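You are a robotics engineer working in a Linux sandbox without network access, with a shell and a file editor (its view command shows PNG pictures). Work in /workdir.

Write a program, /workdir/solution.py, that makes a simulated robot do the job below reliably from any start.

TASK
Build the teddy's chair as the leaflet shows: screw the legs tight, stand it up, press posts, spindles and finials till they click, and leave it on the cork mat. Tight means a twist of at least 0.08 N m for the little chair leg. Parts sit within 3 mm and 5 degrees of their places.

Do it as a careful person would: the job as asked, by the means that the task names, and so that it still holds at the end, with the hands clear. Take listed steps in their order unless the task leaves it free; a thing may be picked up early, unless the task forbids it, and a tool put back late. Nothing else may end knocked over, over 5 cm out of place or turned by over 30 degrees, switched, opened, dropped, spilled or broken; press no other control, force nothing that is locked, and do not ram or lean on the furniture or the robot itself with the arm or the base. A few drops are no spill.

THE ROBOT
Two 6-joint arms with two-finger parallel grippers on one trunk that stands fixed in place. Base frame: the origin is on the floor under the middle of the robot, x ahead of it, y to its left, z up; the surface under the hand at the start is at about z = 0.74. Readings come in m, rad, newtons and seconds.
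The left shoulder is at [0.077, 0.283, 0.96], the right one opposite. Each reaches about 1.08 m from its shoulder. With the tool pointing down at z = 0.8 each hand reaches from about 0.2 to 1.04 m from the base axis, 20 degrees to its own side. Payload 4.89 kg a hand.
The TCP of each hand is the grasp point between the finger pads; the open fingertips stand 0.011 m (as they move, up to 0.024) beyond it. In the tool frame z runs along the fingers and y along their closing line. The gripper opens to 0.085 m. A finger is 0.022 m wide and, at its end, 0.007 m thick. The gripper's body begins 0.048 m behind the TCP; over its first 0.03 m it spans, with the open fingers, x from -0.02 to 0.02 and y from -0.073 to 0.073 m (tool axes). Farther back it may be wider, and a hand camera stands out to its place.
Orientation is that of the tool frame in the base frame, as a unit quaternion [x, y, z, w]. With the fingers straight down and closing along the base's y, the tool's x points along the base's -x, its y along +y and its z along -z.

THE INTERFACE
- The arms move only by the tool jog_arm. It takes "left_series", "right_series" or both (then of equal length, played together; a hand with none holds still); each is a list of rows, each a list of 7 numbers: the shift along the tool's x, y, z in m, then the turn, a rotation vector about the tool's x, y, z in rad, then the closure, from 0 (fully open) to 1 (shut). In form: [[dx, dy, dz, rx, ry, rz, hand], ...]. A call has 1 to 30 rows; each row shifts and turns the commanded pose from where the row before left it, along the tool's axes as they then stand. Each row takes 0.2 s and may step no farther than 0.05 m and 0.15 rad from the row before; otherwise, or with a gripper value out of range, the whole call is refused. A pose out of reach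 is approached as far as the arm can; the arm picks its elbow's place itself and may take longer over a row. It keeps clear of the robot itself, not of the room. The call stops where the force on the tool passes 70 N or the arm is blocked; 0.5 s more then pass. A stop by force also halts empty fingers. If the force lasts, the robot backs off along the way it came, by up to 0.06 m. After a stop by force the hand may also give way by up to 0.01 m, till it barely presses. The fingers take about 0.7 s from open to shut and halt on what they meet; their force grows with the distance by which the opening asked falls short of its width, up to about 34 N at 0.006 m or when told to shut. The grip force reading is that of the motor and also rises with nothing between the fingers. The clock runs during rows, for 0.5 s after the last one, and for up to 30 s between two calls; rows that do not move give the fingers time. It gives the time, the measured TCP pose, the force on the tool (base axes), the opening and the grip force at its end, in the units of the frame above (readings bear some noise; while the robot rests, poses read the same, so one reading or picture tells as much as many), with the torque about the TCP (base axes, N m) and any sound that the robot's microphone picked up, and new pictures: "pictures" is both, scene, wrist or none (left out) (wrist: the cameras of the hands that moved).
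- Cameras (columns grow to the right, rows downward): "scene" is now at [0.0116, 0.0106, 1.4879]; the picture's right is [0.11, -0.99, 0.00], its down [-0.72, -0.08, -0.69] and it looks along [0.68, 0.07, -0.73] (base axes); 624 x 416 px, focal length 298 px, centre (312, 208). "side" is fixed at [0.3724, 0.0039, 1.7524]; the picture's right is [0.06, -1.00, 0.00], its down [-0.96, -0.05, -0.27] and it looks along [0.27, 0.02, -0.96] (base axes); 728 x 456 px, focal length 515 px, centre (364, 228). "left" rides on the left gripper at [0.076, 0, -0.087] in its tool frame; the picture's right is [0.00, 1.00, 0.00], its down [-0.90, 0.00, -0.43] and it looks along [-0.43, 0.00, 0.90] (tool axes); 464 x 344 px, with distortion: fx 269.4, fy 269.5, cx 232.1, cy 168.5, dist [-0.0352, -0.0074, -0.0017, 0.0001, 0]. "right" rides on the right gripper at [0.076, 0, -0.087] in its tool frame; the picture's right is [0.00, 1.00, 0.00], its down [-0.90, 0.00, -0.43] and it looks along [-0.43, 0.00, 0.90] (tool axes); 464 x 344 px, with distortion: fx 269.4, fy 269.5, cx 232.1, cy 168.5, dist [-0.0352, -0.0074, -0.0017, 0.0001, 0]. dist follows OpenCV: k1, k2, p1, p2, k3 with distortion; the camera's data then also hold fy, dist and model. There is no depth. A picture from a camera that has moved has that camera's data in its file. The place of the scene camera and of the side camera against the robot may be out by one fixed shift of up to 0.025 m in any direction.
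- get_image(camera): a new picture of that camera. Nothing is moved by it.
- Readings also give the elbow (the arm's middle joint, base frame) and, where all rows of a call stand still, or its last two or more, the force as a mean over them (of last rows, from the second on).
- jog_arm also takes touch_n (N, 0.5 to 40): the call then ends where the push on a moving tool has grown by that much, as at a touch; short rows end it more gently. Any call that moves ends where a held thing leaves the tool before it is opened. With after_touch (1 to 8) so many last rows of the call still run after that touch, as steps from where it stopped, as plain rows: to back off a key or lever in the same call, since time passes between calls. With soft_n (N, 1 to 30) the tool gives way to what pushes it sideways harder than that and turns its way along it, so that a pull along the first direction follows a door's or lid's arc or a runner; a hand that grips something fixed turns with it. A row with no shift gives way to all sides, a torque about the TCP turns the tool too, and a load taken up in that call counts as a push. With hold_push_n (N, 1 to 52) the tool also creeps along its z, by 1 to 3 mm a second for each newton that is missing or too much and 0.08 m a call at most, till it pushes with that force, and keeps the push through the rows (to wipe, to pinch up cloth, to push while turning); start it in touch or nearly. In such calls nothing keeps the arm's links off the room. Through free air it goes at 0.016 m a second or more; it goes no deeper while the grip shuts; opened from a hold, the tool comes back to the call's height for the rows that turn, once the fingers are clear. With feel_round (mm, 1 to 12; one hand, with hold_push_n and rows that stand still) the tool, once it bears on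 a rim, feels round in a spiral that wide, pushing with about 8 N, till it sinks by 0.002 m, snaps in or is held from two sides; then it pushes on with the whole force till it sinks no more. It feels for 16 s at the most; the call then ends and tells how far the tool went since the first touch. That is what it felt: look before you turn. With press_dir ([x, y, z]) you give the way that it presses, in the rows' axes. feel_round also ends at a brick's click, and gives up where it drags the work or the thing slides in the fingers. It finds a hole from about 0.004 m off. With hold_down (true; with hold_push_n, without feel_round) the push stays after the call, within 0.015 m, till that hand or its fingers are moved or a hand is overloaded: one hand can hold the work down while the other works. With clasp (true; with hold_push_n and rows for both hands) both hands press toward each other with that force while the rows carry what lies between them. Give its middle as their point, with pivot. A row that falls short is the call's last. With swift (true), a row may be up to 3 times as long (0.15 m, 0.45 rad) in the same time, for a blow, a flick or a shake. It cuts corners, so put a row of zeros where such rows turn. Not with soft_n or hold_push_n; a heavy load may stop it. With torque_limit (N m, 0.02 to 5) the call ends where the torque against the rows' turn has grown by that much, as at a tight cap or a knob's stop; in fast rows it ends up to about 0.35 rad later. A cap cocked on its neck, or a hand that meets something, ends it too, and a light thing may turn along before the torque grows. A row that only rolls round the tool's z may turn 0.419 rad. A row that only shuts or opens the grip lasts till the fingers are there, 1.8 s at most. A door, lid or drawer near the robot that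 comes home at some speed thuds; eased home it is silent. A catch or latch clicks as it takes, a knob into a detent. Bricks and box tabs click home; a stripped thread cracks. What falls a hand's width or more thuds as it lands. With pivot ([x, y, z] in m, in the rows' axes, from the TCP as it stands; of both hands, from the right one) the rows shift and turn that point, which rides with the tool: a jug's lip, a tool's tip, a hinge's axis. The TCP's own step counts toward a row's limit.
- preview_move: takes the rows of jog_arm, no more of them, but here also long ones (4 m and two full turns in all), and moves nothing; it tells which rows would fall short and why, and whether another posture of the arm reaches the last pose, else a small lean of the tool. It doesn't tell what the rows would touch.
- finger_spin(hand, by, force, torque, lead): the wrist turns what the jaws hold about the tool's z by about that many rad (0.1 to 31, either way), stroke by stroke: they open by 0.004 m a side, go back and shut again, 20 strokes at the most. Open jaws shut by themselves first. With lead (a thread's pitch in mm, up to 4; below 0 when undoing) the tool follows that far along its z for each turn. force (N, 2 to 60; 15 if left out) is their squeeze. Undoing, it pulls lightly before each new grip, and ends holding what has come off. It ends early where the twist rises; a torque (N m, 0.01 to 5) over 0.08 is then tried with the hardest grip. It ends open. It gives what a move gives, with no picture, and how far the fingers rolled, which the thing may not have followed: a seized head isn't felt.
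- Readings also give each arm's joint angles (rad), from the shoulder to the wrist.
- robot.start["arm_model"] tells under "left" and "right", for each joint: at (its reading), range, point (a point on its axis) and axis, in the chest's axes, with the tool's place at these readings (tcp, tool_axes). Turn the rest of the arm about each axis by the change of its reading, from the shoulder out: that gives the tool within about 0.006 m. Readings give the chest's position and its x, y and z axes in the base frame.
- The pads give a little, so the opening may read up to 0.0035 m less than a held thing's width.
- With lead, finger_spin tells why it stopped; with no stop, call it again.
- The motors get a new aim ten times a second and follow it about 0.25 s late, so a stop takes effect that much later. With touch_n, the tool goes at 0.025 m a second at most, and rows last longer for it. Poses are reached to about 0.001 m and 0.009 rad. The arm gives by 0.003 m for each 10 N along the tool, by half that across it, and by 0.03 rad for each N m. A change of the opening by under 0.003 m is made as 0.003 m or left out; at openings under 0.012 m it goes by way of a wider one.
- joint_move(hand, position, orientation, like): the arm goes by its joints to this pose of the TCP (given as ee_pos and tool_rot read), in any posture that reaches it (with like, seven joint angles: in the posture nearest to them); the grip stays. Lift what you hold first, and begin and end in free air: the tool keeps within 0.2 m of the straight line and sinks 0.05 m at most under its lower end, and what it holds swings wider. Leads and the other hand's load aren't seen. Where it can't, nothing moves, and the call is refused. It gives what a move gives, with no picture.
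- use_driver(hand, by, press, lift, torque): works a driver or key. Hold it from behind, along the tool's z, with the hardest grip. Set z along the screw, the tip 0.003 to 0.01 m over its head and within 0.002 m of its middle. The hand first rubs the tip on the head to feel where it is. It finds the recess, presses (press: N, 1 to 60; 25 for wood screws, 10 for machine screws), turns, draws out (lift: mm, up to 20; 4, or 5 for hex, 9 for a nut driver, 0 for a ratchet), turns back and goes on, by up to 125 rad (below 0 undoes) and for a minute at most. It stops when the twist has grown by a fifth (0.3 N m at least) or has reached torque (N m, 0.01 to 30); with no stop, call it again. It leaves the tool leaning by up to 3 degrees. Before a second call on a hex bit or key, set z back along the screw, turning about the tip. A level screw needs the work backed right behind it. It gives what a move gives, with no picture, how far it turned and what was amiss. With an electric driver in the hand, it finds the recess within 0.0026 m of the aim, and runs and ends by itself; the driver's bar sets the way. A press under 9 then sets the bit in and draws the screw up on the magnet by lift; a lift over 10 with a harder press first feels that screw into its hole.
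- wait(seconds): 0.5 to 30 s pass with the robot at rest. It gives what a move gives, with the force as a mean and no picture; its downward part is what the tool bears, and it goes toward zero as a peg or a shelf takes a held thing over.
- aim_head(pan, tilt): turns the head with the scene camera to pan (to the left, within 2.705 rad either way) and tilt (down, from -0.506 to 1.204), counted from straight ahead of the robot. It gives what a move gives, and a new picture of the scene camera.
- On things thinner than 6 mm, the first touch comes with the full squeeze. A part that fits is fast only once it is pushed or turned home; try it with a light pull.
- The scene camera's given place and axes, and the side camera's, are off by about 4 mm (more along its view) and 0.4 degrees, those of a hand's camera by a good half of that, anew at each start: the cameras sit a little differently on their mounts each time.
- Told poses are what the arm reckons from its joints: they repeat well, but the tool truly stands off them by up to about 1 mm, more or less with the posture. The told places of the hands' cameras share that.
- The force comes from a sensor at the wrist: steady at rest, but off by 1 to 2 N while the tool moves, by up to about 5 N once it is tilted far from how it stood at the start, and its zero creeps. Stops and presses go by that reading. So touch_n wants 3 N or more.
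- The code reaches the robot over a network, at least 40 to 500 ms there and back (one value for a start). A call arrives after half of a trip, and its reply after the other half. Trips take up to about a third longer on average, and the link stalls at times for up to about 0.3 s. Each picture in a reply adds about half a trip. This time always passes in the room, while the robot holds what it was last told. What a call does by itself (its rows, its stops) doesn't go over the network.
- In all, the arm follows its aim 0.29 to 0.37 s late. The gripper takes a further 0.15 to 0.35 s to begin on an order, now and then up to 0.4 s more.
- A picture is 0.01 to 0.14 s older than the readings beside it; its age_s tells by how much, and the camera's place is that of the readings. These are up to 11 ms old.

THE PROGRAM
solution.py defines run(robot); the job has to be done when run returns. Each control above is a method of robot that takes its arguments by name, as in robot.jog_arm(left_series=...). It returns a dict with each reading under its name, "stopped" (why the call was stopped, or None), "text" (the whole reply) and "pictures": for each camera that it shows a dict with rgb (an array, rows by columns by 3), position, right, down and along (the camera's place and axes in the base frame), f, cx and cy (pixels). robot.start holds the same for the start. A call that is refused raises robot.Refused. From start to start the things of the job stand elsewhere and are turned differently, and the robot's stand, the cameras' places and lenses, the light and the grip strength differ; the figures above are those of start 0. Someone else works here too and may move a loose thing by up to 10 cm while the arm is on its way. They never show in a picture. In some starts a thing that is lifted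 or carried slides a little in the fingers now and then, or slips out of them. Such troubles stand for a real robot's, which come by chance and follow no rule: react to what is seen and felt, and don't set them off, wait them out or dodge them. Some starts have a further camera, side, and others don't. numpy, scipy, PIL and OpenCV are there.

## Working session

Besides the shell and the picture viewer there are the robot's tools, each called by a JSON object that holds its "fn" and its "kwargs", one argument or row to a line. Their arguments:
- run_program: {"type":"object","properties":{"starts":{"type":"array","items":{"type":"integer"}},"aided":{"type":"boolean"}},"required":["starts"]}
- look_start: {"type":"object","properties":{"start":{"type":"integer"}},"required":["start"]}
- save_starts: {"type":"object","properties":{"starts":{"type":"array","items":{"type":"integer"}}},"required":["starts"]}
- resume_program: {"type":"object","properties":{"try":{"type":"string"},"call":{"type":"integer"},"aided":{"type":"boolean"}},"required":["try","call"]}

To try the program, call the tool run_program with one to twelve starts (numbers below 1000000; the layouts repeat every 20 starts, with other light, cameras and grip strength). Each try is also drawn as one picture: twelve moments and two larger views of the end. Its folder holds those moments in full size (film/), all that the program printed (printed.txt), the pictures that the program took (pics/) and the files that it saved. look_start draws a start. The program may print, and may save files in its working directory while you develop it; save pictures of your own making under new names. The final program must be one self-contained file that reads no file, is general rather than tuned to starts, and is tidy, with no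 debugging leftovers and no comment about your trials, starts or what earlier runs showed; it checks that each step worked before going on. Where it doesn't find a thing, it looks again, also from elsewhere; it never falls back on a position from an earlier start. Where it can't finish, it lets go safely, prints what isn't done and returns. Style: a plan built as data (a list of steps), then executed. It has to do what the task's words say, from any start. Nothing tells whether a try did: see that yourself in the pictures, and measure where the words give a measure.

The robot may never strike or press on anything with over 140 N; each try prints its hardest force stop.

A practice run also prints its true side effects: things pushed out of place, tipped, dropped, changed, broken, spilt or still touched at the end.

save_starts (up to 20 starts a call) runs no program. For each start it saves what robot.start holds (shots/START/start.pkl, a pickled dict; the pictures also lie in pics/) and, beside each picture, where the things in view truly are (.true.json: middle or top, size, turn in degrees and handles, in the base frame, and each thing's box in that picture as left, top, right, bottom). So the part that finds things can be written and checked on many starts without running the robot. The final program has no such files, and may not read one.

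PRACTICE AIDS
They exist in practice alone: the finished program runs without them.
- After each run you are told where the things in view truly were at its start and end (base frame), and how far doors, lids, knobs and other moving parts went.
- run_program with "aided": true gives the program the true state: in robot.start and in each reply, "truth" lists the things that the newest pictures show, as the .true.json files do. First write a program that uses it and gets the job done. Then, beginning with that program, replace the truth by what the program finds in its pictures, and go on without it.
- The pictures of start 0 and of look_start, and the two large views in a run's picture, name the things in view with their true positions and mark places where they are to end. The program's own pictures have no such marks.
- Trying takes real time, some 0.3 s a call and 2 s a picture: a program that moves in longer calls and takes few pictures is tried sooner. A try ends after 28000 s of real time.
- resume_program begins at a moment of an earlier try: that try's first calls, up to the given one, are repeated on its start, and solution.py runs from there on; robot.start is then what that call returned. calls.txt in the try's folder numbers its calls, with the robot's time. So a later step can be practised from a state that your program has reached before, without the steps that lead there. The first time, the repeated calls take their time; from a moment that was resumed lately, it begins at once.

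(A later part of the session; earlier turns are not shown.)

```bash
cd /workdir && cat dev/p1_vision.py
```

```text
"""Builds the teddy's chair with two arms, guided by the hand cameras and the wrist sensors."""

import itertools
import re
from collections import namedtuple
from functools import cached_property

import cv2
import numpy as np
from scipy.ndimage import gaussian_filter1d, map_coordinates
from scipy.optimize import least_squares
from scipy.spatial.transform import Rotation

MM = 0.001
UP = np.array([0.0, 0.0, 1.0])


class Trouble(Exception):
    """A step did not work."""


def check(condition, complaint):
    if not condition:
        raise Trouble(complaint)


# ---------------------------------------------------------------- geometry

def turn(axis, degrees):
    return Rotation.from_euler(axis, degrees, degrees=True).as_matrix()


def unit(vectors):
    return vectors / np.linalg.norm(vectors, axis=-1, keepdims=True)


def mm(*values):
    return np.array(values, float) * MM


def wrap(degrees, period=360.0):
    return (degrees + period / 2) % period - period / 2


class Frame:
    """A place and a set of axes; calling it takes local points to the outer frame."""

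    def __init__(self, origin=(0.0, 0.0, 0.0), axes=np.eye(3)):
        self.origin = np.array(origin, float)
        self.axes = np.array(axes, float)

    @classmethod
    def level(cls, origin, yaw=0.0):
        return cls(origin, turn("z", yaw))

    def __call__(self, points):
        return np.asarray(points, float) @ self.axes.T + self.origin

    def __matmul__(self, other):
        return Frame(self(other.origin), self.axes @ other.axes)

    def __repr__(self):
        return f"{np.round(self.origin / MM, 1)} mm, yaw {self.yaw:.2f}, tilt {self.tilt:.2f}"

    def local(self, points):
        return (np.asarray(points, float) - self.origin) @ self.axes

    def inverse(self):
        return Frame(-self.origin @ self.axes, self.axes.T)

    def shifted(self, shift):
        return Frame(self.origin + shift, self.axes)

    def raised(self, height):
        return self.shifted(UP * height)

    def at_height(self, z):
        return self.raised(z - self.origin[2])

    def angle_to(self, other):
        return np.degrees(Rotation.from_matrix(self.axes.T @ other.axes).magnitude())

    def distance_to(self, other):
        return np.linalg.norm(self.origin - other.origin)

    @property
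    def yaw(self):
        return np.degrees(np.arctan2(-self.axes[0, 1], self.axes[1, 1]))

    @property
    def tilt(self):
        return np.degrees(np.arccos(np.clip(self.axes[2, 2], -1, 1)))


def pointing_down(yaw=0.0, pitch=0.0):
    """Tool axes with the camera looking toward yaw and the fingers swung that way by pitch."""
    return turn("z", yaw) @ turn("y", 180 - pitch)


# ---------------------------------------------------------------- pictures

CAMERA_PLACE = mm(76, 0, -87)
CAMERA_AXES = np.array([[0, 1, 0], [-0.90254, 0, -0.43061], [-0.43061, 0, 0.90254]]).T
RED = np.array([1.0, 0.0, 0.0])
WARM = np.array([1.0, 0.0, -1.0])


class View:
    """A picture with its camera. A hand camera's view also knows the tool and its opening."""

    def __init__(self, picture, tool=None, mount=None, opening=None):
        self.rgb = np.asarray(picture["rgb"], np.float32)
        self.focal = np.array([picture["f"], picture.get("fy", picture["f"])])
        self.centre = np.array([picture["cx"], picture["cy"]])
        self.lens = np.array(picture.get("dist", np.zeros(5)), float)
        axes = np.array([picture[key] for key in ("right", "down", "along")], float).T
        self.camera = Frame(picture["position"], Rotation.from_matrix(axes).as_matrix())
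        self.tool, self.opening = None, opening
        if tool is not None:
            self.tool = Frame(tool.origin, self.camera.axes @ CAMERA_AXES.T)
            self.camera = self.tool @ mount

    def project(self, points, camera=None):
        local = (camera or self.camera).local(points)
        depth = np.maximum(local[..., 2], 1e-6)
        x, y = np.clip(local[..., 0] / depth, -2, 2), np.clip(local[..., 1] / depth, -2, 2)
        k1, k2, p1, p2, k3 = self.lens
        square = x * x + y * y
        gain = 1 + np.minimum(square, 2) * (k1 + np.minimum(square, 2) * (k2 + k3))
        bent = np.stack([x * gain + 2 * p1 * x * y + p2 * (square + 2 * x * x),
                         y * gain + p1 * (square + 2 * y * y) + 2 * p2 * x * y], axis=-1)
        return self.centre + self.focal * bent

    def colours(self, points):
        pixels = self.project(points)
        where = [pixels[..., 1], pixels[..., 0]]
        return np.stack([map_coordinates(self.rgb[..., c], where, order=1, mode="nearest")
                         for c in range(3)], axis=-1)

    def shows(self, points, margin=2):
        """Whether the points lie in the picture and are not behind the fingers."""
        pixels = self.project(points)
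        size = np.array(self.rgb.shape[1::-1]) - 1
        seen = np.all((pixels >= margin) & (pixels <= size - margin), axis=-1)
        if self.tool is None:
            return seen
        eye = self.tool.local(self.camera.origin)
        ray = self.tool.local(points) - eye
        for face in mm(13, 0, -13):
            share = (face - eye[0]) / np.minimum(ray[..., 0], -1e-6)
            side = np.abs(eye[1] + share * ray[..., 1]) - self.opening / 2
            back = 27 * MM - (eye[2] + share * ray[..., 2])
            seen &= ~((share < 1) & (back > 0) & (side > -2 * MM) & (side < 12 * MM + 0.7 * back))
        return seen

    def rays(self, pixels):
        matrix = np.array([[self.focal[0], 0, self.centre[0]], [0, self.focal[1], self.centre[1]], [0, 0, 1]])
        flat = cv2.undistortPoints(np.array(pixels, float).reshape(-1, 1, 2), matrix, self.lens)[:, 0]
        return unit(np.c_[flat, np.ones(len(flat))] @ self.camera.axes.T).reshape(*np.shape(pixels)[:-1], 3)

    @cached_property
    def clear(self):
        """For each pixel, whether it shows the room and not the fingers."""
        rows, columns = np.indices(self.rgb.shape[:2])
        return self.shows(self.camera.origin + 0.3 * self.rays(np.stack([columns, rows], axis=-1)))

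    @cached_property
    def edges(self):
        """For each pixel a complex number: up to 1 at a clear edge, at twice its normal's angle."""
        logs = cv2.GaussianBlur(np.log(self.rgb + 16), (0, 0), 0.8)
        slope = np.gradient(logs, axis=1) + 1j * np.gradient(logs, axis=0)
        field = np.sum(slope ** 2, axis=-1) / (np.sum(np.abs(slope) ** 2, axis=-1) + 0.03 ** 2) * self.clear
        return cv2.GaussianBlur(field.real, (0, 0), 0.7) + 1j * cv2.GaussianBlur(field.imag, (0, 0), 0.7)

    def pixel_size(self, points):
        return np.linalg.norm(points - self.camera.origin, axis=-1) / self.focal[0]


class Map:
    """A view redrawn from straight above, true to scale in the plane of its centre."""

    def __init__(self, view, centre, half, cell):
        self.cell = cell
        counts = np.round(np.broadcast_to(half, 2) / cell).astype(int)
        x, y = np.mgrid[-counts[0]:counts[0] + 1, -counts[1]:counts[1] + 1] * cell
        self.points = centre + np.stack([x, y, np.zeros_like(x)], axis=-1)
        self.rgb = view.colours(self.points)
        self.seen = view.shows(self.points)

    def blurred(self, image, width):
        return cv2.GaussianBlur(np.asarray(image, np.float32), (0, 0), width / self.cell)


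def tints(rgb):
    """Blue and green against red, on a log scale: shade hardly changes them."""
    logs = np.log(rgb + 6.0)
    return logs[..., 2] - logs[..., 0], logs[..., 1] - logs[..., 0]


def match_rectangle(chart, mask, size):
    """The level frame of the rectangle that best covers the mask, and the share it fills."""
    image = np.where(chart.seen, np.where(mask, 1.0, -1.0), 0.0).astype(np.float32)
    reach = int((np.hypot(*size) / 2 + 20 * MM) / chart.cell)
    x, y = np.mgrid[-reach:reach + 1, -reach:reach + 1] * chart.cell
    best = (-np.inf, None)
    for yaw in np.arange(-90, 90, 3.0):
        cos, sin = np.cos(np.radians(yaw)), np.sin(np.radians(yaw))
        outside = np.maximum(np.abs(x * cos + y * sin) - size[0] / 2,
                             np.abs(y * cos - x * sin) - size[1] / 2)
        inner, rim = outside < 0, (outside >= 0) & (outside < 15 * MM)
        kernel = (inner / inner.sum() - 0.5 * rim / rim.sum()).astype(np.float32)
        score = cv2.filter2D(image, -1, kernel, borderType=cv2.BORDER_CONSTANT)
        peak = np.unravel_index(np.argmax(score), score.shape)
        if score[peak] > best[0]:
            best = (score[peak], Frame.level(chart.points[peak], yaw))
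    return best[1], (best[0] + 0.5) / 2


# ---------------------------------------------------------------- shapes

# Points on an outline. The key is the colour mix that drops on the outer side; without a key
# any change of colour counts.
Edges = namedtuple("Edges", "points tangents outward key")


def only(edges, keep):
    return Edges(*(column[keep] for column in edges[:3]), edges.key)


class Board:
    """A flat piece. Corners are x, y, radius, anticlockwise; holes and bores are x, y, radius.

    Holes show as dark spots, while the room is seen through bores.
    """

    def __init__(self, corners, bottom, top, holes=(), bores=(), key=None, spacing=4 * MM):
        self.corners, self.bottom, self.top = corners, bottom, top
        self.holes, self.bores, self.key = holes, bores, key
        middles = corners[:, :2] - np.sign(corners[:, :2]) * corners[:, 2:]
        rim = []
        for k, radius in enumerate(corners[:, 2]):
            start = np.arctan2(*np.sign(corners[k, 1::-1])) - np.pi / 4
            for angle in np.arange(start, start + np.pi / 2, spacing / radius):
                normal = np.array([np.cos(angle), np.sin(angle)])
                rim.append([*middles[k] + radius * normal, top, *normal, 0])
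            normal = np.array([-np.sin(start), np.cos(start)])
            first, last = (middles[n % 4] + corners[n % 4, 2] * normal for n in (k, k + 1))
            for share in np.arange(0, 1, spacing / np.linalg.norm(last - first)):
                rim.append([*first + share * (last - first), top, *normal, 0])
        self.rim, self.normals = np.split(np.array(rim), 2, axis=1)
        self.side = self.rim[self.normals[:, 1] > 1e-6][:, :2].T
        self.side = self.side[:, np.argsort(self.side[0])]

    @staticmethod
    def ring(x, y, radius, z, key):
        angles = np.linspace(0, 2 * np.pi, int(6 * radius / MM), endpoint=False)
        radial = np.c_[np.cos(angles), np.sin(angles), np.zeros(len(angles))]
        return Edges([x, y, z] + radius * radial, np.cross(UP, radial), -radial, key)

    def edges(self, eye):
        points = self.rim.copy()
        points[np.sum((eye - points) * self.normals, axis=1) > 0, 2] = self.bottom
        found = [Edges(points, np.cross(UP, self.normals), self.normals, self.key)]
        found += [self.ring(*hole, self.top, RED) for hole in self.holes]
        for bore in self.bores:
            upper, lower = (self.ring(*bore, z, None) for z in (self.top, self.bottom))
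            found.append(only(upper, np.sum((eye - upper.points) * upper.outward, axis=1) < 0))
            found.append(lower)
        return found

    def holds(self, points, margin):
        x, y, z = np.moveaxis(points, -1, 0)
        inside = (np.abs(y) < np.interp(x, *self.side, -1, -1) + margin)
        inside &= (z > self.bottom - margin) & (z < self.top + margin)
        for across, along, bore in self.bores:
            inside &= np.hypot(x - across, y - along) > bore - margin
        return inside


class Lathe:
    """A turned piece. The profile lists height and radius from the bottom up."""

    def __init__(self, profile, spacing=2.5 * MM):
        self.heights, self.radii = np.transpose(profile)
        self.bottom, self.top, self.spacing = self.heights[0], self.heights[-1], spacing
        path = np.array([[self.bottom, 0], *profile, [self.top, 0]])
        along = np.r_[0, np.cumsum(np.linalg.norm(np.diff(path, axis=0), axis=1))]
        fine = np.arange(0, along[-1], 0.02 * MM)
        z, r = (gaussian_filter1d(np.interp(fine, along, column), 20) for column in path.T)
        lean = np.arctan2(-np.gradient(r), np.gradient(z))
        effort = (0.7 * fine + 30 * MM * np.r_[0, np.cumsum(np.abs(np.diff(lean)))]) / spacing
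        picks = np.searchsorted(effort, np.arange(1, effort[-1] - 1))
        self.path = z[picks], r[picks], lean[picks]

    def edges(self, eye):
        z, r, lean = self.path
        cosine = (r + np.tan(lean) * (z - eye[2])) / np.hypot(*eye[:2])
        k = np.tile(np.flatnonzero(np.abs(cosine) < 1), 2)
        angle = np.arctan2(eye[1], eye[0]) + np.arccos(cosine[k]) * np.repeat([1, -1], len(k) // 2)
        radial = np.c_[np.cos(angle), np.sin(angle), np.zeros(len(k))]
        points = r[k, None] * radial + z[k, None] * UP
        outward = np.cos(lean[k, None]) * radial + np.sin(lean[k, None]) * UP
        spread = np.unique(np.round(points / self.spacing), axis=0, return_index=True)[1]
        return [only(Edges(points, np.cross(outward, unit(points - eye)), outward, None), spread)]

    def holds(self, points, margin):
        radius = np.interp(points[..., 2], self.heights, self.radii + margin, 0, 0)
        return np.hypot(points[..., 0], points[..., 1]) < radius


class Model:
    """Shapes at their frames, and further ones that are not looked for but hide what lies behind."""

    SIGHT = np.r_[mm(*np.arange(-14, 14, 0.7)), mm(*np.arange(14, 240, 3))]

    def __init__(self, members, blinds=(), groups=slice(None)):
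        self.members, self.blinds, self.groups = list(members), list(blinds), groups

    @classmethod
    def of(cls, shape, blinds=(), groups=slice(None)):
        return cls([(shape, Frame())], blinds, groups)

    def outline(self, eye):
        """The Edges that are seen from eye."""
        found = []
        for own, (shape, frame) in enumerate(self.members):
            for edges in shape.edges(frame.local(eye))[self.groups]:
                edges = Edges(frame(edges.points), edges.tangents @ frame.axes.T,
                              edges.outward @ frame.axes.T, edges.key)
                found.append(only(edges, ~self.hidden(edges, eye, own)))
        return found

    def hidden(self, edges, eye, own):
        starts, rays = edges.points + 0.4 * MM * edges.outward, unit(eye - edges.points)
        hidden = np.zeros(len(starts), bool)
        for k, (shape, frame) in enumerate(self.members + self.blinds):
            behind = k == own and isinstance(shape, Lathe)
            sight = self.SIGHT if behind else self.SIGHT[self.SIGHT > 0]
            lines = frame.local(starts)[:, None] + sight[:, None] * (rays @ frame.axes)[:, None]
            hidden |= shape.holds(lines, 0.0 if k == own else 0.6 * MM).any(axis=1)
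        return hidden


# ---------------------------------------------------------------- finding shapes in pictures

Fit = namedtuple("Fit", "frame share shares")
SHIFT = (0, 1)
LEVEL = (0, 1, 5)


def grid(*spans, step):
    """All shifts up to the given spans along x, y and z."""
    lines = [np.arange(-int(span / step), int(span / step) + 1) * step for span in spans]
    return np.stack(np.meshgrid(*lines), axis=-1).reshape(-1, 3)


def rate_outline(views, model, frame, shifts):
    """For each shift of the frame, how well the outline runs along edges of the views: 0 to 1."""
    total = 0.0
    for view in views:
        edges = model.outline(frame.local(view.camera.origin))
        points = frame(np.concatenate([e.points for e in edges]))
        tangents = np.concatenate([e.tangents for e in edges]) @ frame.axes.T
        run = (view.project(points + MM * tangents) - view.project(points)) @ [1, 1j]
        pixels = np.rint(view.project(points + shifts[:, None])).astype(int)
        columns, rows = np.moveaxis(np.clip(pixels, 0, np.array(view.rgb.shape[1::-1]) - 1), -1, 0)
        total += np.mean(-(view.edges[rows, columns] * np.exp(-2j * np.angle(run))).real, axis=1)
    return total / len(views)


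def search_outline(views, model, frames, shifts):
    """The best of the frames with the best of the shifts, and its rating."""
    ratings = np.array([rate_outline(views, model, frame, shifts) for frame in frames])
    k, n = np.unravel_index(np.argmax(ratings), ratings.shape)
    return frames[k].shifted(shifts[n]), ratings[k, n]


def find_level(views, model, guess, span, turning):
    """Fits a thing that stands level within span and turning (degrees) of the guess."""
    frames = [guess @ Frame.level((0, 0, 0), yaw) for yaw in np.arange(-(turning // 2), turning // 2 + 1) * 2]
    frame, _ = search_outline(views, model, frames, grid(span, span, 0, step=max(1.5 * MM, span / 40)))
    return fit_outline(views, model, frame, LEVEL if turning else SHIFT, reaches=(3, 2, 1.2))


def measure_edges(view, frame, edges, reach):
    """For each edge point: its place, the way across it, and the offset and strength found."""
    points = frame(edges.points)
    across = unit(np.cross(points - view.camera.origin, edges.tangents @ frame.axes.T))
    across *= np.sign(np.sum(across * (edges.outward @ frame.axes.T), axis=1))[:, None]
    pixel = view.pixel_size(points)
    count = int(np.ceil(3 * reach / view.pixel_size(frame.origin))) + 2
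    step = (reach / (count - 2))
    line = points[:, None] + np.arange(-count - 4, count + 5)[:, None] * step * across[:, None]
    slope = -gaussian_filter1d(view.colours(line), 1.5, axis=1, order=1)[:, 4:-4]
    slope = np.linalg.norm(slope, axis=-1) if edges.key is None else slope @ edges.key
    peak = 1 + np.argmax(slope[:, 1:-1], axis=1)
    low, mid, high = (slope[np.arange(len(peak)), peak + k] for k in (-1, 0, 1))
    bend = np.minimum(low - 2 * mid + high, -1e-6)
    offset = (peak - count + np.clip((low - high) / (2 * bend), -1, 1)) * step
    strength = np.where((mid >= low) & (mid >= high), mid * pixel / step, 0)
    seen = view.shows(line[:, count + 4 + np.array([-4, 0, 4])]).all(axis=1)
    return points, across, offset, strength, pixel, seen


def fit_outline(views, model, frame, free=LEVEL, reaches=(4, 2, 1.2), faint=3.0):
    """Moves frame along and about the free axes (0-2, 3-5) until the model lies on edges."""
    free = list(free)
    for reach in mm(*reaches):
        found = [(k, measure_edges(view, frame, edges, reach)) for view in views
                 for k, edges in enumerate(model.outline(frame.local(view.camera.origin)))]
        group = np.concatenate([np.full(len(m[0]), k) for k, m in found])
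        points, across, offset, strength, pixel, seen = (
            np.concatenate(column) for column in zip(*(m for _, m in found)))
        usable = seen & (strength > faint)
        motion = np.c_[across, np.cross(points - frame.origin, across)]
        motion = np.c_[motion[:, :3] @ frame.axes, motion[:, 3:] @ frame.axes][:, free]
        swell = np.eye(found[-1][0] + 1)[group]
        design, wanted = np.c_[motion, swell] / pixel[:, None], offset / pixel
        prior = np.diag([1 / (10 * MM) if axis < 3 else 1 / 0.1 for axis in free]
                        + [1 / (0.15 * MM)] * swell.shape[1])
        change = np.zeros(design.shape[1])
        for width in np.geomspace(max(reach / np.median(pixel), 0.6), 0.4, 8):
            weight = usable / (1 + ((wanted - design @ change) / width) ** 2) ** 2
            normal = design.T @ (design * weight[:, None]) + prior ** 2
            change = np.linalg.solve(normal, design.T @ (weight * wanted))
        twist = np.zeros(6)
        twist[free] = change[:len(free)]
        frame = frame @ Frame(twist[:3], Rotation.from_rotvec(twist[3:]).as_matrix())
    good = usable & (np.abs(wanted - design @ change) < 0.8)
    shares = (good @ swell) / np.maximum(seen @ swell, 0.5 * swell.sum(axis=0) + 0.1)
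    return Fit(frame, good.sum() / max(seen.sum(), 0.3 * len(seen), 1), shares)
```

```bash
cd /workdir && cat dev/p2_arm.py
```

```text
# ---------------------------------------------------------------- arms

FULL_OPENING = 85 * MM
FINGER_REACH = 24 * MM
ARM_LENGTH = 0.817
WRIST_ASIDE, WRIST_BEHIND, WRIST_ABOVE = 0.127, 0.1, 0.242
ROLL_RANGE = 168
GIVE = 0.3 * MM


class Body:
    """The robot, with the newest readings and the clicks heard so far."""

    def __init__(self, robot):
        self.robot = robot
        self.readings = robot.start
        self.clicks = 0

    def do(self, control, **arguments):
        try:
            reply = getattr(self.robot, control)(**arguments)
        except self.robot.Refused as refusal:
            raise Trouble(f"{control} was refused: {refusal}") from refusal
        if "time_s" in reply:
            self.readings = reply
        self.clicks += len(re.findall(r"heard:.*(?:snap|click)", reply["text"]))
        return reply


class Arm:
    """One arm. While it carries a part, held is that part's frame in the tool's."""

    def __init__(self, body, side):
        self.body, self.side = body, side
        self.sign = 1 if side == "left" else -1
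        self.closure = float(np.clip(1 - self.opening / FULL_OPENING, 0, 1))
        self.mount = Frame(CAMERA_PLACE, CAMERA_AXES)
        self.base = np.array([0.06, self.sign * 0.42, 0.96])
        self.load, self.held = None, None

    def reading(self, name):
        return np.array(self.body.readings[f"{self.side}_{name}"], float)

    @property
    def tool(self):
        return Frame(self.reading("ee_pos"), Rotation.from_quat(self.reading("tool_rot")).as_matrix())

    @property
    def opening(self):
        return float(self.reading("gripper_width"))

    @property
    def roll(self):
        """How far the last joint stands from its middle, as a turn about the tool's z."""
        return -self.sign * self.reading("joint angles")[6]

    def bearing(self, point):
        """The tool's yaw over this point with the last joint in its middle."""
        x, y = (point - self.base)[:2]
        return np.degrees(np.arctan2(y, x) + self.sign * np.arcsin(WRIST_ASIDE / np.hypot(x, y)))

    def twist_for(self, frame):
        """How far from its middle the last joint has to turn for this pose, in degrees."""
        return wrap(frame.yaw - self.bearing(frame.origin))

    def spare_reach(self, points):
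        """How much farther the arm could stretch with the tool pointing down at these points."""
        way = np.asarray(points) - self.base
        out = np.sqrt(way[..., 0] ** 2 + way[..., 1] ** 2 - WRIST_ASIDE ** 2)
        return ARM_LENGTH - np.hypot(out - WRIST_BEHIND, way[..., 2] + WRIST_ABOVE)

    def within_reach(self, frame, spare=8 * MM):
        """The frame, drawn toward the arm's base as far as needed."""
        inward = unit((self.base - frame.origin) * [1, 1, 0])
        while self.spare_reach(frame.origin) < spare:
            frame = frame.shifted(inward * 2 * MM)
        return frame

    def row(self, shift=(0, 0, 0), spin=(0, 0, 0)):
        return [*map(float, shift), *map(float, spin), self.closure]

    def rows(self, start, end, pace=0.045, swing=0.14):
        shift = end.origin - start.origin
        spin = Rotation.from_matrix(start.axes.T @ end.axes).as_rotvec()
        count = int(max(1, np.ceil(np.linalg.norm(shift) / pace), np.ceil(np.linalg.norm(spin) / swing)))
        step = Rotation.from_rotvec(spin / count).as_matrix()
        rows, axes = [], start.axes
        for _ in range(count):
            rows.append(self.row(shift @ axes / count, spin / count))
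            axes = axes @ step
        return rows

    def rolling(self, angle):
        count = max(1, int(np.ceil(abs(angle) / 0.41)))
        return [self.row(spin=(0, 0, angle / count))] * count

    def play(self, rows, **options):
        for first in range(0, len(rows), 30):
            reply = self.body.do("jog_arm", **{f"{self.side}_series": rows[first:first + 30]}, **options)
            if reply["stopped"]:
                break
        check("left the tool" not in reply["text"], f"the {self.side} hand lost what it held")
        return reply

    def move(self, *targets, pace=0.045, swing=0.14):
        """Through free air by way of the targets; the last must be reached."""
        rows, start = [], self.tool
        for target in targets:
            rows += self.rows(start, target, pace, swing)
            start = target
        for _ in range(3):
            stop = self.play(rows)["stopped"]
            check(not stop, f"the {self.side} arm met something: {stop}")
            if not self.is_at(start):
                self.play([self.row()] * 3)
            if self.is_at(start):
                return
            rows = self.rows(self.tool, start, pace, swing)
        raise Trouble(f"the {self.side} arm does not reach {start.origin.round(3)}")

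    def is_at(self, target):
        return self.tool.distance_to(target) < 4 * MM and self.tool.angle_to(target) < 1.5

    def travel(self, target, height):
        """Up to height, across and down to target, turning the wrist the way its joint allows."""
        tool = self.tool
        start, end = (f if f.origin[2] > height - MM else self.within_reach(f.at_height(height))
                      for f in (tool, target))
        yaws = [self.bearing(f.origin) + self.twist_for(f) for f in (start, end)]
        middle = Frame((start.origin + end.origin) / 2, pointing_down(np.mean(yaws)))
        stops = [start, *([middle] if abs(yaws[1] - yaws[0]) > 150 else []), end]
        self.move(*[b for a, b in zip([tool] + stops, stops)
                    if min(a.distance_to(b), b.distance_to(target)) > MM or b is middle], target)

    def settle(self, target, point=(0, 0, 0), tolerance=0.6 * MM, tries=5):
        """Creeps on until the given point of the tool stands over its target."""
        for _ in range(tries):
            tool = self.tool
            miss = target(point) - tool(point)
            lean = Rotation.from_matrix(tool.axes.T @ target.axes).as_rotvec()
            lean[np.degrees(np.abs(lean)) < 0.45] = 0
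            trace("settle", miss / MM, np.degrees(lean))
            if np.hypot(*miss[:2]) < tolerance and abs(miss[2]) < MM and not lean.any():
                return
            axes = tool.axes @ Rotation.from_rotvec(0.7 * lean).as_matrix()
            self.play(self.rows(tool, Frame(tool(point) + 0.7 * miss - axes @ point, axes)))

    def slide(self, shift, pace, **options):
        """A straight shift of the commanded pose, in base axes."""
        tool = self.tool
        return self.play(self.rows(tool, tool.shifted(shift), pace), **options)

    def lower_to(self, z, touch=4, pace=1.5 * MM):
        """Straight down to this height; tells whether it touched something on the way."""
        return bool(self.slide(UP * (z - self.tool.origin[2]), pace, touch_n=touch)["stopped"])

    def upward_force(self, shift=0.0):
        """The mean upward force on the tool at rest, after a small step along the tool."""
        self.play([self.row((0, 0, shift))] + [self.row()] * 3)
        return self.reading("mean force")[2]

    def push(self, force):
        self.play([self.row()] * 6, hold_push_n=force)

    def ease_off(self, free):
        """Rises until the upward force is back near what it was in free air."""
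        for _ in range(4):
            load = self.reading("force")[2] - free
            if load < 3:
                break
            self.slide(UP * load * GIVE, 3 * MM)

    def aim_opening(self, opening):
        """Sets the opening that the next rows ask for."""
        self.closure = float(np.clip(1 - opening / FULL_OPENING, 0, 1))

    def grip(self, opening):
        self.aim_opening(opening)
        self.play([self.row()])
        return self.opening

    def swing_to(self, target, like):
        """By the joints to target, in the posture nearest to the given angles."""
        reply = self.body.do("joint_move", hand=self.side, position=target.origin.tolist(), like=like,
                             orientation=Rotation.from_matrix(target.axes).as_quat().tolist())
        check(not reply["stopped"], f"the {self.side} arm met something: {reply['stopped']}")

    def look(self):
        reply = self.play([self.row()], pictures="wrist")
        return View(reply["pictures"][self.side], self.tool, self.mount, self.opening)
```

```bash
cd /workdir && cat dev/p3_parts.py; cat dev/devtools.py; cat dev/off.py
```

```text
# ---------------------------------------------------------------- the kit

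TABLE = 0.74
MAT_TOP = TABLE + 4 * MM
TRAY_TOP = TABLE + 20 * MM
MAT_SIZE = mm(206, 246)
TRAY_SIZE = mm(250, 190)


def rectangle(size, radius):
    return np.array([[x * size[0] / 2, y * size[1] / 2, radius] for x, y in ((1, 1), (-1, 1), (-1, -1), (1, -1))])


MAT = Board(rectangle(MAT_SIZE, MM), TABLE - MAT_TOP, 0.0, spacing=6 * MM)
TRAY = Board(rectangle(TRAY_SIZE, 8 * MM), TABLE - TRAY_TOP, 0.0, key=-WARM, spacing=5 * MM)

# The seat's frame lies on whichever face is up, with x toward the chair's back.
SEAT_THICKNESS = 18 * MM
SEAT_CORNERS = mm([80, 85, 22], [-80, 85, 36], [-80, -85, 36], [80, -85, 22])
LEG_HOLES = mm([-42, 48, 3], [42, -48, 3], [-42, -48, 3], [42, 48, 3])
BACK_HOLES = mm([58, -66, 5.5], [58, 66, 5.5])
FRONT_HOLES = mm([-35, -66, 5.5], [-35, 66, 5.5])
SPINDLE_HOLES = mm([58, -32, 3.5], [58, 0, 3.5], [58, 32, 3.5])
SEAT_UNDERSIDE = Board(SEAT_CORNERS, -SEAT_THICKNESS, 0.0, LEG_HOLES, spacing=6 * MM)
SEAT_FACE = Board(SEAT_CORNERS, -SEAT_THICKNESS, 0.0, [*BACK_HOLES, *FRONT_HOLES, *SPINDLE_HOLES], spacing=6 * MM)

POST_FOOT = [(-12, 3.2), (-8.5, 5), (0, 5), (0, 8.3), (4, 8.3), (10, 7), (24, 8.6), (45, 6.2), (54, 8.5), (60, 8.5)]
POST_HEAD = [(110, 6), (125, 6), (125, 4), (136.5, 4), (140, 2.5)]
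ARMREST_HEIGHT, RAIL_HEIGHT, RAIL_THICKNESS = mm(60, 125, 26)
BIG_HOLE = mm(51.5, 0, 0)

LEG_SHAPE = Lathe(mm((-9, 3), (0, 3), (0, 9.3), (4, 9.3), (11, 8.2), (15, 10.2), (17, 10.2), (22, 8.6), (42, 10.6),
                     (55, 9.7), (76, 7.8), (80, 10.2), (83, 8.5), (86, 9.3), (95, 8.8), (124, 6.4), (125, 5.6)))
BACK_POST_SHAPE = Lathe(mm(*POST_FOOT, (60, 6), *POST_HEAD))
POST_HEAD_SHAPE = Lathe(mm(*POST_HEAD), spacing=0.5 * MM)
ARM_POST_SHAPE = Lathe(mm(*POST_FOOT, (60, 4), (66.5, 4), (70, 2.5)), spacing=2 * MM)
SPINDLE_SHAPE = Lathe(mm((-12, 1.8), (-9, 3), (0, 3), (0, 5), (10, 5.5), (38, 6.1), (80, 5), (125, 4.5), (125, 3),
                         (131, 3), (134, 1.8)))
FINIAL_SHAPE = Lathe(mm((0, 7.6), (3.5, 7.6), (5.5, 6), (8, 7.6), (13, 9.2), (17, 8.4), (21, 5.6), (23.3, 2)), MM)
ARMREST_SHAPE = Board(mm([64.5, 11.2, 10], [-64.5, 13.7, 12], [-64.5, -13.7, 12], [64.5, -11.2, 10]), 0.0, 10 * MM,
                      holes=mm([-41.5, 0, 4.5]), bores=mm([51.5, 0, 6.5]), spacing=3 * MM)
RAIL_SHAPE = Board(rectangle(mm(168, 18), 6 * MM), 0.0, RAIL_THICKNESS, spacing=3 * MM)

# Hold is the TCP's height over a part's foot, width what the jaws read there, and lead the
# height over its place at which it first meets the chair. The camera is on the part's +x side.
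Kind = namedtuple("Kind", "name shape hold width lead")
LEG = Kind("leg", LEG_SHAPE, *mm(85, 20.4, 9))
BACK_POST = Kind("back post", BACK_POST_SHAPE, *mm(97, 11.6, 12))
ARM_POST = Kind("arm post", ARM_POST_SHAPE, *mm(42, 16.5, 12))
ARMREST = Kind("armrest", ARMREST_SHAPE, *mm(22, 25.5, 80))
SPINDLE = Kind("spindle", SPINDLE_SHAPE, *mm(92, 10.6, 12))
RAIL = Kind("top rail", RAIL_SHAPE, *mm(28, 17.7, 15))
FINIAL = Kind("finial", FINIAL_SHAPE, *mm(26, 18.2, 8))


class Part:
    """A part with its slot in the frame of its tray and its home in the frame of the seat."""

    def __init__(self, kind, side, slot, home):
        self.kind, self.side = kind, side
        self.slot, self.home = (Frame.level(mm(*pose[:3]), pose[3]) for pose in (slot, home))
        self.grip = Frame(UP * kind.hold, pointing_down(180))
        self.stray = None
        self.fitted = False


def kit():
    """All parts in the leaflet's order; slots and homes are x, y, z in mm and a yaw."""
    return [
        Part(LEG, "left", (20, 55, 0, 180), (-42, 48, 0, 180)),
        Part(LEG, "left", (20, -10, 0, 180), (42, -48, 0, 180)),
        Part(LEG, "left", (85, -10, 0, 180), (-42, -48, 0, 180)),
        Part(LEG, "left", (85, 55, 0, 180), (42, 48, 0, 180)),
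        Part(BACK_POST, "right", (90, 60, 0, 180), (58, -66, 0, 0)),
        Part(BACK_POST, "right", (90, -60, 0, 180), (58, 66, 0, 0)),
        Part(ARM_POST, "right", (-25, 60, 0, 180), (-35, -66, 0, -90)),
        Part(ARM_POST, "right", (-25, -60, 0, 180), (-35, 66, 0, 90)),
        Part(ARMREST, "left", (-45, 20, 8, 90), (6.5, 66, 60, 0)),
        Part(ARMREST, "left", (45, -68, 8, 0), (6.5, -66, 60, 0)),
        Part(SPINDLE, "right", (33, 60, 0, 180), (58, -32, 0, 90)),
        Part(SPINDLE, "right", (33, -60, 0, 180), (58, 0, 0, 90)),
        Part(SPINDLE, "right", (60, 0, 0, 180), (58, 32, 0, 90)),
        Part(RAIL, "right", (-90, 0, 0, 90), (58, 0, 125, 90)),
        Part(FINIAL, "left", (-98, -45, 0, 180), (58, 66, 151, 0)),
        Part(FINIAL, "left", (-98, 45, 0, 180), (58, -66, 151, 0)),
    ]


import pickle, time
np.set_printoptions(precision=2, suppress=True, linewidth=250, legacy="1.25")
DEV = {"job": None, "calls": 0, "truth": [], "t0": time.time()}
def log(*a):
    j = DEV["job"]
    print(f"#{DEV['calls']} t={j.body.readings['time_s']}", *a)
def trace(*a):
    print(f"#{DEV['calls']}", *a, file=open("trace.txt", "a"))
def _c(t): return np.array(t.get("centre", t.get("top")))
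def truth(arm=None, wide=False):
    j = DEV["job"]
    if "truth" not in j.body.robot.start: return
    if arm is not None:
        f = arm.tool @ arm.held; sh = arm.load.kind.shape
        c = f([0, 0, (sh.top + sh.bottom + (8 * MM if arm.load.kind is RAIL else 0)) / 2])
        near = [t for t in DEV["truth"] if np.linalg.norm(_c(t) - c) < 0.04 and t["name"].split()[-1] == arm.load.kind.name.split()[-1]]
        seat = [t for t in DEV["truth"] if "seat" in t["name"]]
        print("    TRUEHELD", [((_c(t) - c) @ arm.tool.axes / MM, t.get("tilt")) for t in near], "seat", [((_c(t) - j.seat.origin) / MM, round(wrap(t["yaw"] + 90 - j.seat.yaw, 180), 1), t.get("tilt")) for t in seat])
        return
    r = j.body.do("get_image", camera="scene")
    c = j.seat.origin
    print("    TRUE", [(t["name"].split()[-1], [int(round(v*1000)) for v in _c(t)], t["yaw"], t.get("tilt")) for t in r["truth"] if wide or (np.hypot(*(_c(t)-c)[:2]) < 0.15 and (j.parts[-1].fitted or t["name"].split()[-1] in ("seat", "mat")))])
_do = Body.do
def _counted(self, control, **kw):
    DEV["calls"] += 1
    r = _do(self, control, **kw)
    if r.get("truth"): DEV["truth"] = r["truth"]
    for l in r["text"].split("\n"):
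        if any(w in l.lower() for w in ("sound", "click", "thud", "crack", "heard", "slid", "left the")): log("TEXT", l[:200])
    return r
Body.do = _counted
_look = Arm.look
def _saved(self, *a, **k):
    v = _look(self, *a, **k)
    pickle.dump({"side": self.side, "picture": self.body.readings["pictures"][self.side], "tool": (self.tool.origin, self.tool.axes), "mount": (self.mount.origin, self.mount.axes), "opening": self.opening, "truth": DEV["truth"], "state": _state()}, open(f"v{DEV['calls']:04d}.pkl", "wb"))
    return v
Arm.look = _saved
def _plain(x):
    if isinstance(x, Frame): return ("F", x.origin.tolist(), x.axes.tolist())
    if isinstance(x, np.ndarray): return ("A", x.tolist())
    if isinstance(x, Part): return ("P", DEV["job"].parts.index(x))
    if isinstance(x, dict): return {k: _plain(v) for k, v in x.items()}
    if isinstance(x, list): return [_plain(v) for v in x]
    if isinstance(x, (np.floating, np.integer, np.bool_)): return x.item()
    return x
def _back(x):
    if isinstance(x, tuple) and x and x[0] == "F": return Frame(x[1], x[2])
    if isinstance(x, tuple) and x and x[0] == "A": return np.array(x[1])
    if isinstance(x, tuple) and x and x[0] == "P": return DEV["job"].parts[x[1]]
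    if isinstance(x, dict): return {k: _back(v) for k, v in x.items()}
    if isinstance(x, list): return [_back(v) for v in x]
    return x
def _fields(o, skip): return {k: _plain(v) for k, v in vars(o).items() if k not in skip}
def _state():
    j = DEV["job"]
    return {"job": _fields(j, ("body", "left", "right", "parts")), "left": _fields(j.left, ("body",)), "right": _fields(j.right, ("body",)),
            "parts": [_fields(p, ("kind", "slot", "home", "grip", "side")) for p in j.parts]}
def _load(job, state):
    DEV["job"] = job
    for o, d in [(job, state["job"]), (job.left, state["left"]), (job.right, state["right"]), *zip(job.parts, state["parts"])]:
        for k, v in d.items(): setattr(o, k, _back(v))
def checkpoint(index):
    open(f"state_{DEV['calls']:04d}.txt", "w").write(repr((DEV["calls"], index, _state())))
def restore(job):
    DEV["job"] = job
    if STATE is None: return 0
    DEV["calls"], index, state = STATE
    _load(job, state)
    return index
# offline helpers
import sys,glob,pickle,time
sys.path.insert(0,'/workdir/dev')
exec(''.join(open(f).read() for f in sorted(glob.glob('/workdir/dev/p[1-3]*.py'))))
from vis import sheet, load, load0
np.set_printoptions(precision=2, suppress=True, linewidth=220)
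def log(*a): print(*a)
MOUNT0={'left':Frame(CAMERA_PLACE+mm(-0.08,-0.63,0.09),CAMERA_AXES@Rotation.from_rotvec(np.radians([.22,.11,.24])).as_matrix()),
        'right':Frame(CAMERA_PLACE+mm(.32,-.57,-1.5),CAMERA_AXES@Rotation.from_rotvec(np.radians([.14,.26,-.02])).as_matrix())}
def V(run,n,mount0=False):
    d=pickle.load(open(glob.glob(f'/workdir/runs/{run}*/v{int(n):04d}.pkl')[0],'rb'))
    v=View(d['picture'],Frame(*d['tool']),MOUNT0[d['side']] if mount0 else Frame(*d['mount']),d['opening']); v.side=d['side']; v.n=n
    return v
def V0(f):
    p=load0('/workdir/runs/'+f); return View(p)
def draw(view,items,sc=3,box=None,flip=None):
    im=cv2.resize(np.clip(view.rgb[...,::-1],0,255).astype(np.uint8),None,fx=sc,fy=sc,interpolation=cv2.INTER_CUBIC)
    allp=[]
    for model,frame,*col in items:
        for e in model.outline(frame.local(view.camera.origin)):
            P=frame(e.points); px=(view.project(P)+0.5)*sc-0.5; allp.append(px)
            for q,s in zip(px,view.shows(P)):
                cv2.circle(im,(int(q[0]*16),int(q[1]*16)),14,(col[0] if col else (0,255,0)) if s else (0,0,255),-1,cv2.LINE_AA,4)
    if box=='auto':
        a=np.concatenate(allp); lo=np.maximum(a.min(0)-40,0).astype(int); hi=(a.max(0)+40).astype(int); im=im[lo[1]:hi[1],lo[0]:hi[0]]
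    if flip or (flip is None and view.tool is not None): im=im[::-1,::-1]
    return np.ascontiguousarray(im)

def ortho(v,f,xr,yr,res=0.3,z=0):
    x,y=np.meshgrid(np.arange(*xr,res),np.arange(yr[1],yr[0],-res)); P=f(np.stack([x,y,0*x+z],-1)*MM)
    im=np.clip(v.colours(P)[...,::-1],0,255).astype(np.uint8).copy(); ov=im.copy()
    for g in range(int(np.ceil(xr[0]/10))*10,xr[1],10): u=int((g-xr[0])/res); cv2.line(ov,(u,0),(u,im.shape[0]),(255,255,0)); cv2.putText(im,str(g),(u-8,10),0,.3,(255,255,255))
    for g in range(int(np.ceil(yr[0]/10))*10,yr[1],10): u=int((yr[1]-g)/res); cv2.line(ov,(0,u),(im.shape[1],u),(255,255,0)); cv2.putText(im,str(g),(0,u+3),0,.3,(255,255,255))
    return cv2.addWeighted(im,.85,ov,.15,0)

def M(shape,*blinds): return Model([(shape,Frame())],blinds)
def at(h): return Frame([h[0],h[1],0])
```

```bash
cd /workdir && sed -n 1,300p dev/p4_job.py
```

```text
# ---------------------------------------------------------------- the job

PARKING_HEIGHT = 1.08
STROKE = 2.8
THREAD_TURN, THREAD_DEPTH = 25.1, 4 * MM
SNAP_DEPTH = 2 * MM
ELBOW_UP = [0.0, 0.0, 0.0, 1.8, 1.8, 1.57, 0.0]
HAND_LEVEL = [0.0, 0.0, 0.0, 2.0, 0.4, -1.57, 1.57]


class Job:
    """What is known of the table, and the things that can be done on it."""

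    def __init__(self, robot):
        self.body = Body(robot)
        self.left, self.right = Arm(self.body, "left"), Arm(self.body, "right")
        self.parts = kit()
        self.trays, self.mat, self.seat = {}, None, None
        self.standing = False

    # ---- where things are

    def arm_for(self, part):
        return self.left if part.side == "left" else self.right

    def frame_of(self, part):
        arm = self.arm_for(part)
        if arm.load is part:
            return arm.tool @ arm.held
        if part.fitted:
            return self.seat @ part.home
        return part.stray or self.trays[part.side] @ part.slot

    def parts_on_seat(self):
        return [part for part in self.parts if part.fitted and (part.kind is not LEG or not self.standing)]

    def blinds(self, frame, but=()):
        """The parts near frame that may hide it, in that frame."""
        known = [part for part in self.parts if part not in but and (part.kind is not LEG or not self.standing)]
        return [(part.kind.shape, frame.inverse() @ self.frame_of(part)) for part in known
                if self.frame_of(part).distance_to(frame) < 0.22]

    def chair_model(self):
        members = self.parts_on_seat()
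        seat = SEAT_FACE if self.standing else SEAT_UNDERSIDE
        return Model([(seat, Frame())] + [(part.kind.shape, part.home) for part in members],
                     self.blinds(self.seat, members))

    def clear_height(self, arm):
        """The height at which the hand, with what it carries, passes over everything."""
        tops = [self.frame_of(part).origin[2] + part.kind.shape.top for part in self.parts
                if part is not arm.load and (part.kind is not LEG or not self.standing)]
        below = FINGER_REACH if arm.load is None else max(FINGER_REACH, arm.held.origin[2] - arm.load.kind.shape.bottom)
        return max(*tops, self.seat.origin[2]) + below + 20 * MM

    def go(self, arm, target):
        self.park(self.right if arm is self.left else self.left)
        arm.travel(target, self.clear_height(arm))

    def park(self, arm):
        place = Frame([0.5, arm.sign * 0.5, PARKING_HEIGHT], pointing_down())
        if not arm.is_at(place):
            arm.travel(place, max(PARKING_HEIGHT, self.clear_height(arm) if self.seat else 0))

    # ---- getting to know the table

    def survey(self):
        """Finds the mat and the trays roughly, with the head camera."""
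        self.park(self.left)
        self.park(self.right)
        for pan, tilt in ((0.0, 0.85), (0.2, 0.7), (-0.2, 1.0)):
            view = View(self.body.do("aim_head", pan=pan, tilt=tilt)["pictures"]["scene"])
            chart = Map(view, np.array([0.7, 0, TABLE + 10 * MM]), np.array([0.3, 0.75]), 4 * MM)
            middle = chart.seen & np.all(np.abs(chart.points[..., :2] - [0.72, 0]) < [0.2, 0.55], axis=-1)
            blue, green = (tint - np.median(tint[middle]) for tint in tints(chart.rgb))
            mat, share = match_rectangle(chart, (green < -0.14) & (blue < -0.15), MAT_SIZE)
            shares = [share]
            for arm in (self.left, self.right):
                side = arm.sign * (chart.points[..., 1] - mat.origin[1]) > 0
                tray, share = match_rectangle(chart, (blue > 0.35) & (green < blue) & side, TRAY_SIZE)
                self.trays[arm.side] = tray.at_height(TRAY_TOP)
                shares.append(share)
            log("survey", mat, self.trays, np.array(shares))
            if min(shares) > 0.4:
                self.mat = mat.at_height(MAT_TOP)
                self.seat = self.mat.raised(SEAT_THICKNESS)
                return
        raise Trouble("the mat and the trays are not to be seen")

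    def find_seat(self, arm):
        """Looks for the seat all about where it was, from one place after another."""
        for aside in (0, 90, -90):
            place = self.seat.origin + mm(0, aside, 170 if self.standing else 240)
            self.go(arm, arm.within_reach(Frame(place.clip(max=[2, 2, 1.15]), pointing_down(arm.bearing(place)))))
            view = arm.look()
            fit = find_level([view], self.chair_model(), self.seat, 130 * MM, 44)
            fit = max((find_level([view], self.chair_model(), fit.frame @ Frame.level((0, 0, 0), yaw), 6 * MM, 2)
                       for yaw in (0, 180)), key=lambda found: found.share)
            log("find seat", fit, self.seat)
            if fit.share > 0.55:
                self.seat = fit.frame
                return
        raise Trouble("the seat is not to be seen")

    def calibrate(self, side):
        """Finds how a hand camera truly sits, from views of the seat's holes all round."""
        arm = self.left if side == "left" else self.right
        arm.aim_opening(FULL_OPENING)
        self.find_seat(arm)
        views, sights = [], []
        for yaw, height in ((-70, 190), (-120, 95), (0, 95), (120, 95), (70, 190)):
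            axes = pointing_down(arm.bearing(self.seat.origin) + yaw)
            arm.travel(arm.within_reach(Frame(self.seat.origin + mm(0, 0, height), axes)), 0.0)
            view = arm.look()
            seat = find_level([view], Model.of(SEAT_UNDERSIDE), self.seat, 12 * MM, 2).frame
            for k, hole in enumerate(LEG_HOLES * [1, 1, 0], 1):
                fit = fit_outline([view], Model.of(SEAT_UNDERSIDE, groups=slice(k, k + 1)), seat, SHIFT, (2.5, 1.5))
                if fit.shares[0] > 0.8:
                    sights.append((view, hole, view.project(fit.frame(hole))))
            views.append(view)
        check(len(sights) >= 12, "too few of the seat's holes were seen")

        def unpack(values):
            mount = Frame(CAMERA_PLACE + values[:3], CAMERA_AXES @ Rotation.from_rotvec(values[3:6]).as_matrix())
            return mount, self.seat @ Frame.level([*values[6:8], 0], np.degrees(values[8]))

        def misses(values):
            mount, seat = unpack(values)
            errors = [view.project(seat(hole), view.tool @ mount) - pixel for view, hole, pixel in sights]
            return np.r_[np.ravel(errors), values[:3] * 0.2 / (2 * MM), values[3:6] * 0.2 / 0.005]

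        result = least_squares(misses, np.zeros(9), loss="soft_l1", f_scale=0.3, x_scale=MM)
        log("calib", arm.side, len(sights), result.x[:3] / MM, np.degrees(result.x[3:6]), np.percentile(np.abs(result.fun), [50, 80, 100]))
        check(np.percentile(np.abs(result.fun), 80) < 0.6, "the views of the seat do not agree")
        arm.mount, self.seat = unpack(result.x)
        for view in views:
            view.camera = view.tool @ arm.mount
        on_mat = [(SEAT_UNDERSIDE, self.mat.inverse() @ self.seat)]
        fit = find_level(views, Model.of(MAT), self.mat, 45 * MM, 6)
        log("mat", fit, self.seat); truth()
        if fit.share > 0.3:
            self.mat = fit.frame

    def find_tray(self, side):
        arm = self.left if side == "left" else self.right
        for aside in (0, 80, -80):
            tray = self.trays[side]
            self.go(arm, arm.within_reach(Frame(tray(mm(0, aside, 240)), pointing_down(tray.yaw, -15))))
            view = arm.look()
            chart = Map(view, tray.origin, 0.25, 2.5 * MM)
            blue, green = tints(chart.rgb)
            warm = np.percentile(blue[chart.seen], 35)
            tray, _ = match_rectangle(chart, (blue > warm + 0.35) & (green - blue < 0.4), TRAY_SIZE)
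            fit = find_level([view], Model.of(TRAY, self.blinds(tray)), tray, 12 * MM, 4)
            log("tray", side, fit)
            if fit.share > 0.5:
                self.trays[side] = fit.frame
                return
        raise Trouble(f"the {side} tray is not to be seen")

    # ---- taking a part

    def locate(self, part):
        """Looks at the part from above and gives its frame."""
        arm, kind = self.arm_for(part), part.kind
        guess = self.frame_of(part)
        above = guess @ self.grip_for(part, guess).at_height(max(kind.shape.top + 45 * MM, 110 * MM))
        self.go(arm, arm.within_reach(above))
        view = arm.look()
        tray = self.trays[part.side]
        fit = fit_outline([view], Model.of(TRAY, self.blinds(tray)), tray)
        log("tray", round(fit.share, 2), (fit.frame(part.slot.origin) - tray(part.slot.origin)) / MM)
        if fit.share > 0.6:
            self.trays[part.side] = fit.frame
        guess = self.frame_of(part)
        blinds = self.blinds(guess, [part]) + [(TRAY, guess.inverse() @ self.trays[part.side])]
        turning = 0 if isinstance(kind.shape, Lathe) else 6
        fit = find_level([view], Model.of(kind.shape, blinds), guess, 6 * MM, turning)
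        log("part", kind.name, round(fit.share, 2), guess.local(fit.frame.origin) / MM, round(wrap(fit.frame.yaw - guess.yaw), 2))
        check(fit.share > 0.45, f"a {kind.name} is not where it was")
        return guess if turning == 0 and guess.distance_to(fit.frame) < 1.5 * MM else fit.frame

    def grip_for(self, part, frame):
        """The part's usual grip, or the opposite one where the wrist cannot turn that far."""
        if abs(self.arm_for(part).twist_for(frame @ part.grip)) < ROLL_RANGE:
            return part.grip
        return Frame.level((0, 0, 0), 180) @ part.grip

    def pick(self, part):
        arm, kind = self.arm_for(part), part.kind
        arm.aim_opening(kind.width + 18 * MM)
        frame = self.locate(part)
        grip = self.grip_for(part, frame)
        arm.move(frame @ grip.at_height(max(kind.shape.top, kind.hold) + FINGER_REACH + 8 * MM), frame @ grip, pace=0.025)
        arm.settle(frame @ grip)
        width = arm.grip(0)
        log("grip", width)
        if abs(width - kind.width) > 2.5 * MM:
            arm.grip(kind.width + 18 * MM)
            raise Trouble(f"the hand did not get a good hold of a {kind.name}")
        arm.load = part
        arm.held = Frame(arm.tool.local(frame.origin) * [1, 0, 1], grip.axes.T)
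        arm.slide(UP * 24 * MM, 6 * MM)
        return grip is part.grip

    def fetch(self, part):
        """Takes the part up with the camera on its proper side, setting it down turned if need be."""
        arm = self.arm_for(part)
        while arm.load is not part and not self.pick(part):
            spare = self.trays[part.side] @ Frame.level(mm(50, 22, 0), 90)
            down = spare @ arm.held.inverse()
            arm.travel(down.raised(8 * MM), down.origin[2] + 40 * MM)
            check(arm.lower_to(down.origin[2] - 4 * MM), f"a {part.kind.name} found no rest on the tray")
            part.stray = spare
            self.let_go(arm)

    def let_go(self, arm):
        part, frame = arm.load, self.frame_of(arm.load)
        arm.grip(part.kind.width + 14 * MM)
        arm.load = None
        top = frame.origin[2] + part.kind.shape.top
        arm.slide(UP * (top + FINGER_REACH + 12 * MM - arm.tool.origin[2]), 20 * MM)

    # ---- fitting a part

    def tool_at_home(self, part):
        return self.seat @ part.home @ self.arm_for(part).held.inverse()

    def follow_seat(self, arm, view):
        fit = find_level([view], self.chair_model(), self.seat, 10 * MM, 6)
        log("seat", round(fit.share, 2), fit.frame, self.seat.local(fit.frame.origin) / MM)
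        if fit.share > 0.55:
            self.seat = fit.frame
        else:
            self.find_seat(arm)
        return fit.share > 0.55

    def follow_load(self, arm, view):
        """Sees how the part now sits in the fingers."""
        kind = arm.load.kind
        free = (0, 2, 4) if isinstance(kind.shape, Lathe) else (0, 1, 4, 5)
        fit = fit_outline([view], Model.of(kind.shape), view.tool @ arm.held, free, reaches=(3, 1.5, 1))
        held = view.tool.inverse() @ fit.frame
        log("held", round(fit.share, 2), arm.held.origin / MM, (held.origin - arm.held.origin) / MM, np.degrees(Rotation.from_matrix(arm.held.axes.T @ held.axes).as_rotvec()), arm.opening); truth(arm)
        if kind is ARMREST:
            fit = fit_outline([view], Model.of(kind.shape, groups=slice(2, 4)), fit.frame, SHIFT, (1, 0.8))
            arm.held = view.tool.inverse() @ fit.frame

    def bring(self, part):
        """Fetches the part and holds it a little over its place, with both freshly seen."""
        arm = self.arm_for(part)
        self.fetch(part)
        for _ in range(2):
            self.go(arm, arm.within_reach(self.tool_at_home(part).raised(part.kind.lead + 22 * MM)))
            view = arm.look()
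            if self.follow_seat(arm, view):
                break
        else:
            raise Trouble("the seat is not seen well enough")
        self.follow_load(arm, view)
        above = self.tool_at_home(part).raised(part.kind.lead + 5 * MM)
        arm.move(above, pace=0.02)
        arm.settle(above, arm.held.origin)

    def set_in(self, part, rest):
        """Brings the part and lowers it until it rests about so high over its place."""
        arm = self.arm_for(part)
        self.bring(part)
        home = self.tool_at_home(part).origin[2]
        free = arm.reading("force")[2]
        touched = arm.lower_to(home - 3 * MM)
        log("touch", touched, (arm.tool.origin - self.tool_at_home(part).origin) / MM)
        if touched and arm.tool.origin[2] > home + rest + 2.5 * MM:
            arm.play([arm.row()] * 6, hold_push_n=8, feel_round=3)
            log("felt", (arm.tool.origin - self.tool_at_home(part).origin) / MM)
        check(touched and arm.tool.origin[2] < home + rest + 2.5 * MM, f"a {part.kind.name} did not go in")
        return free

    def screw_in(self, part):
        arm = self.arm_for(part)
        self.set_in(part, THREAD_DEPTH)
        home, turned = self.tool_at_home(part), 0.0
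        for _ in range(9):
            start = arm.roll
            tight = arm.play(arm.rolling(STROKE - start), hold_push_n=9, torque_limit=0.16)["stopped"]
            turned += arm.roll - start
            log("turned", round(turned, 2), (arm.tool.origin - home.origin) / MM, arm.reading("ft_torque"), tight)
            if tight:
                break
            arm.grip(30 * MM)
            arm.play(arm.rolling(-STROKE - arm.roll))
            rise = THREAD_DEPTH * max(0, 1 - turned / THREAD_TURN)
            arm.settle(Frame(home.origin + UP * rise, pointing_down(arm.tool.yaw)))
            arm.grip(0)
        check(tight and arm.tool.origin[2] < home.origin[2] + 2 * MM, "a leg did not come tight")
        part.fitted = True
        self.let_go(arm)
```

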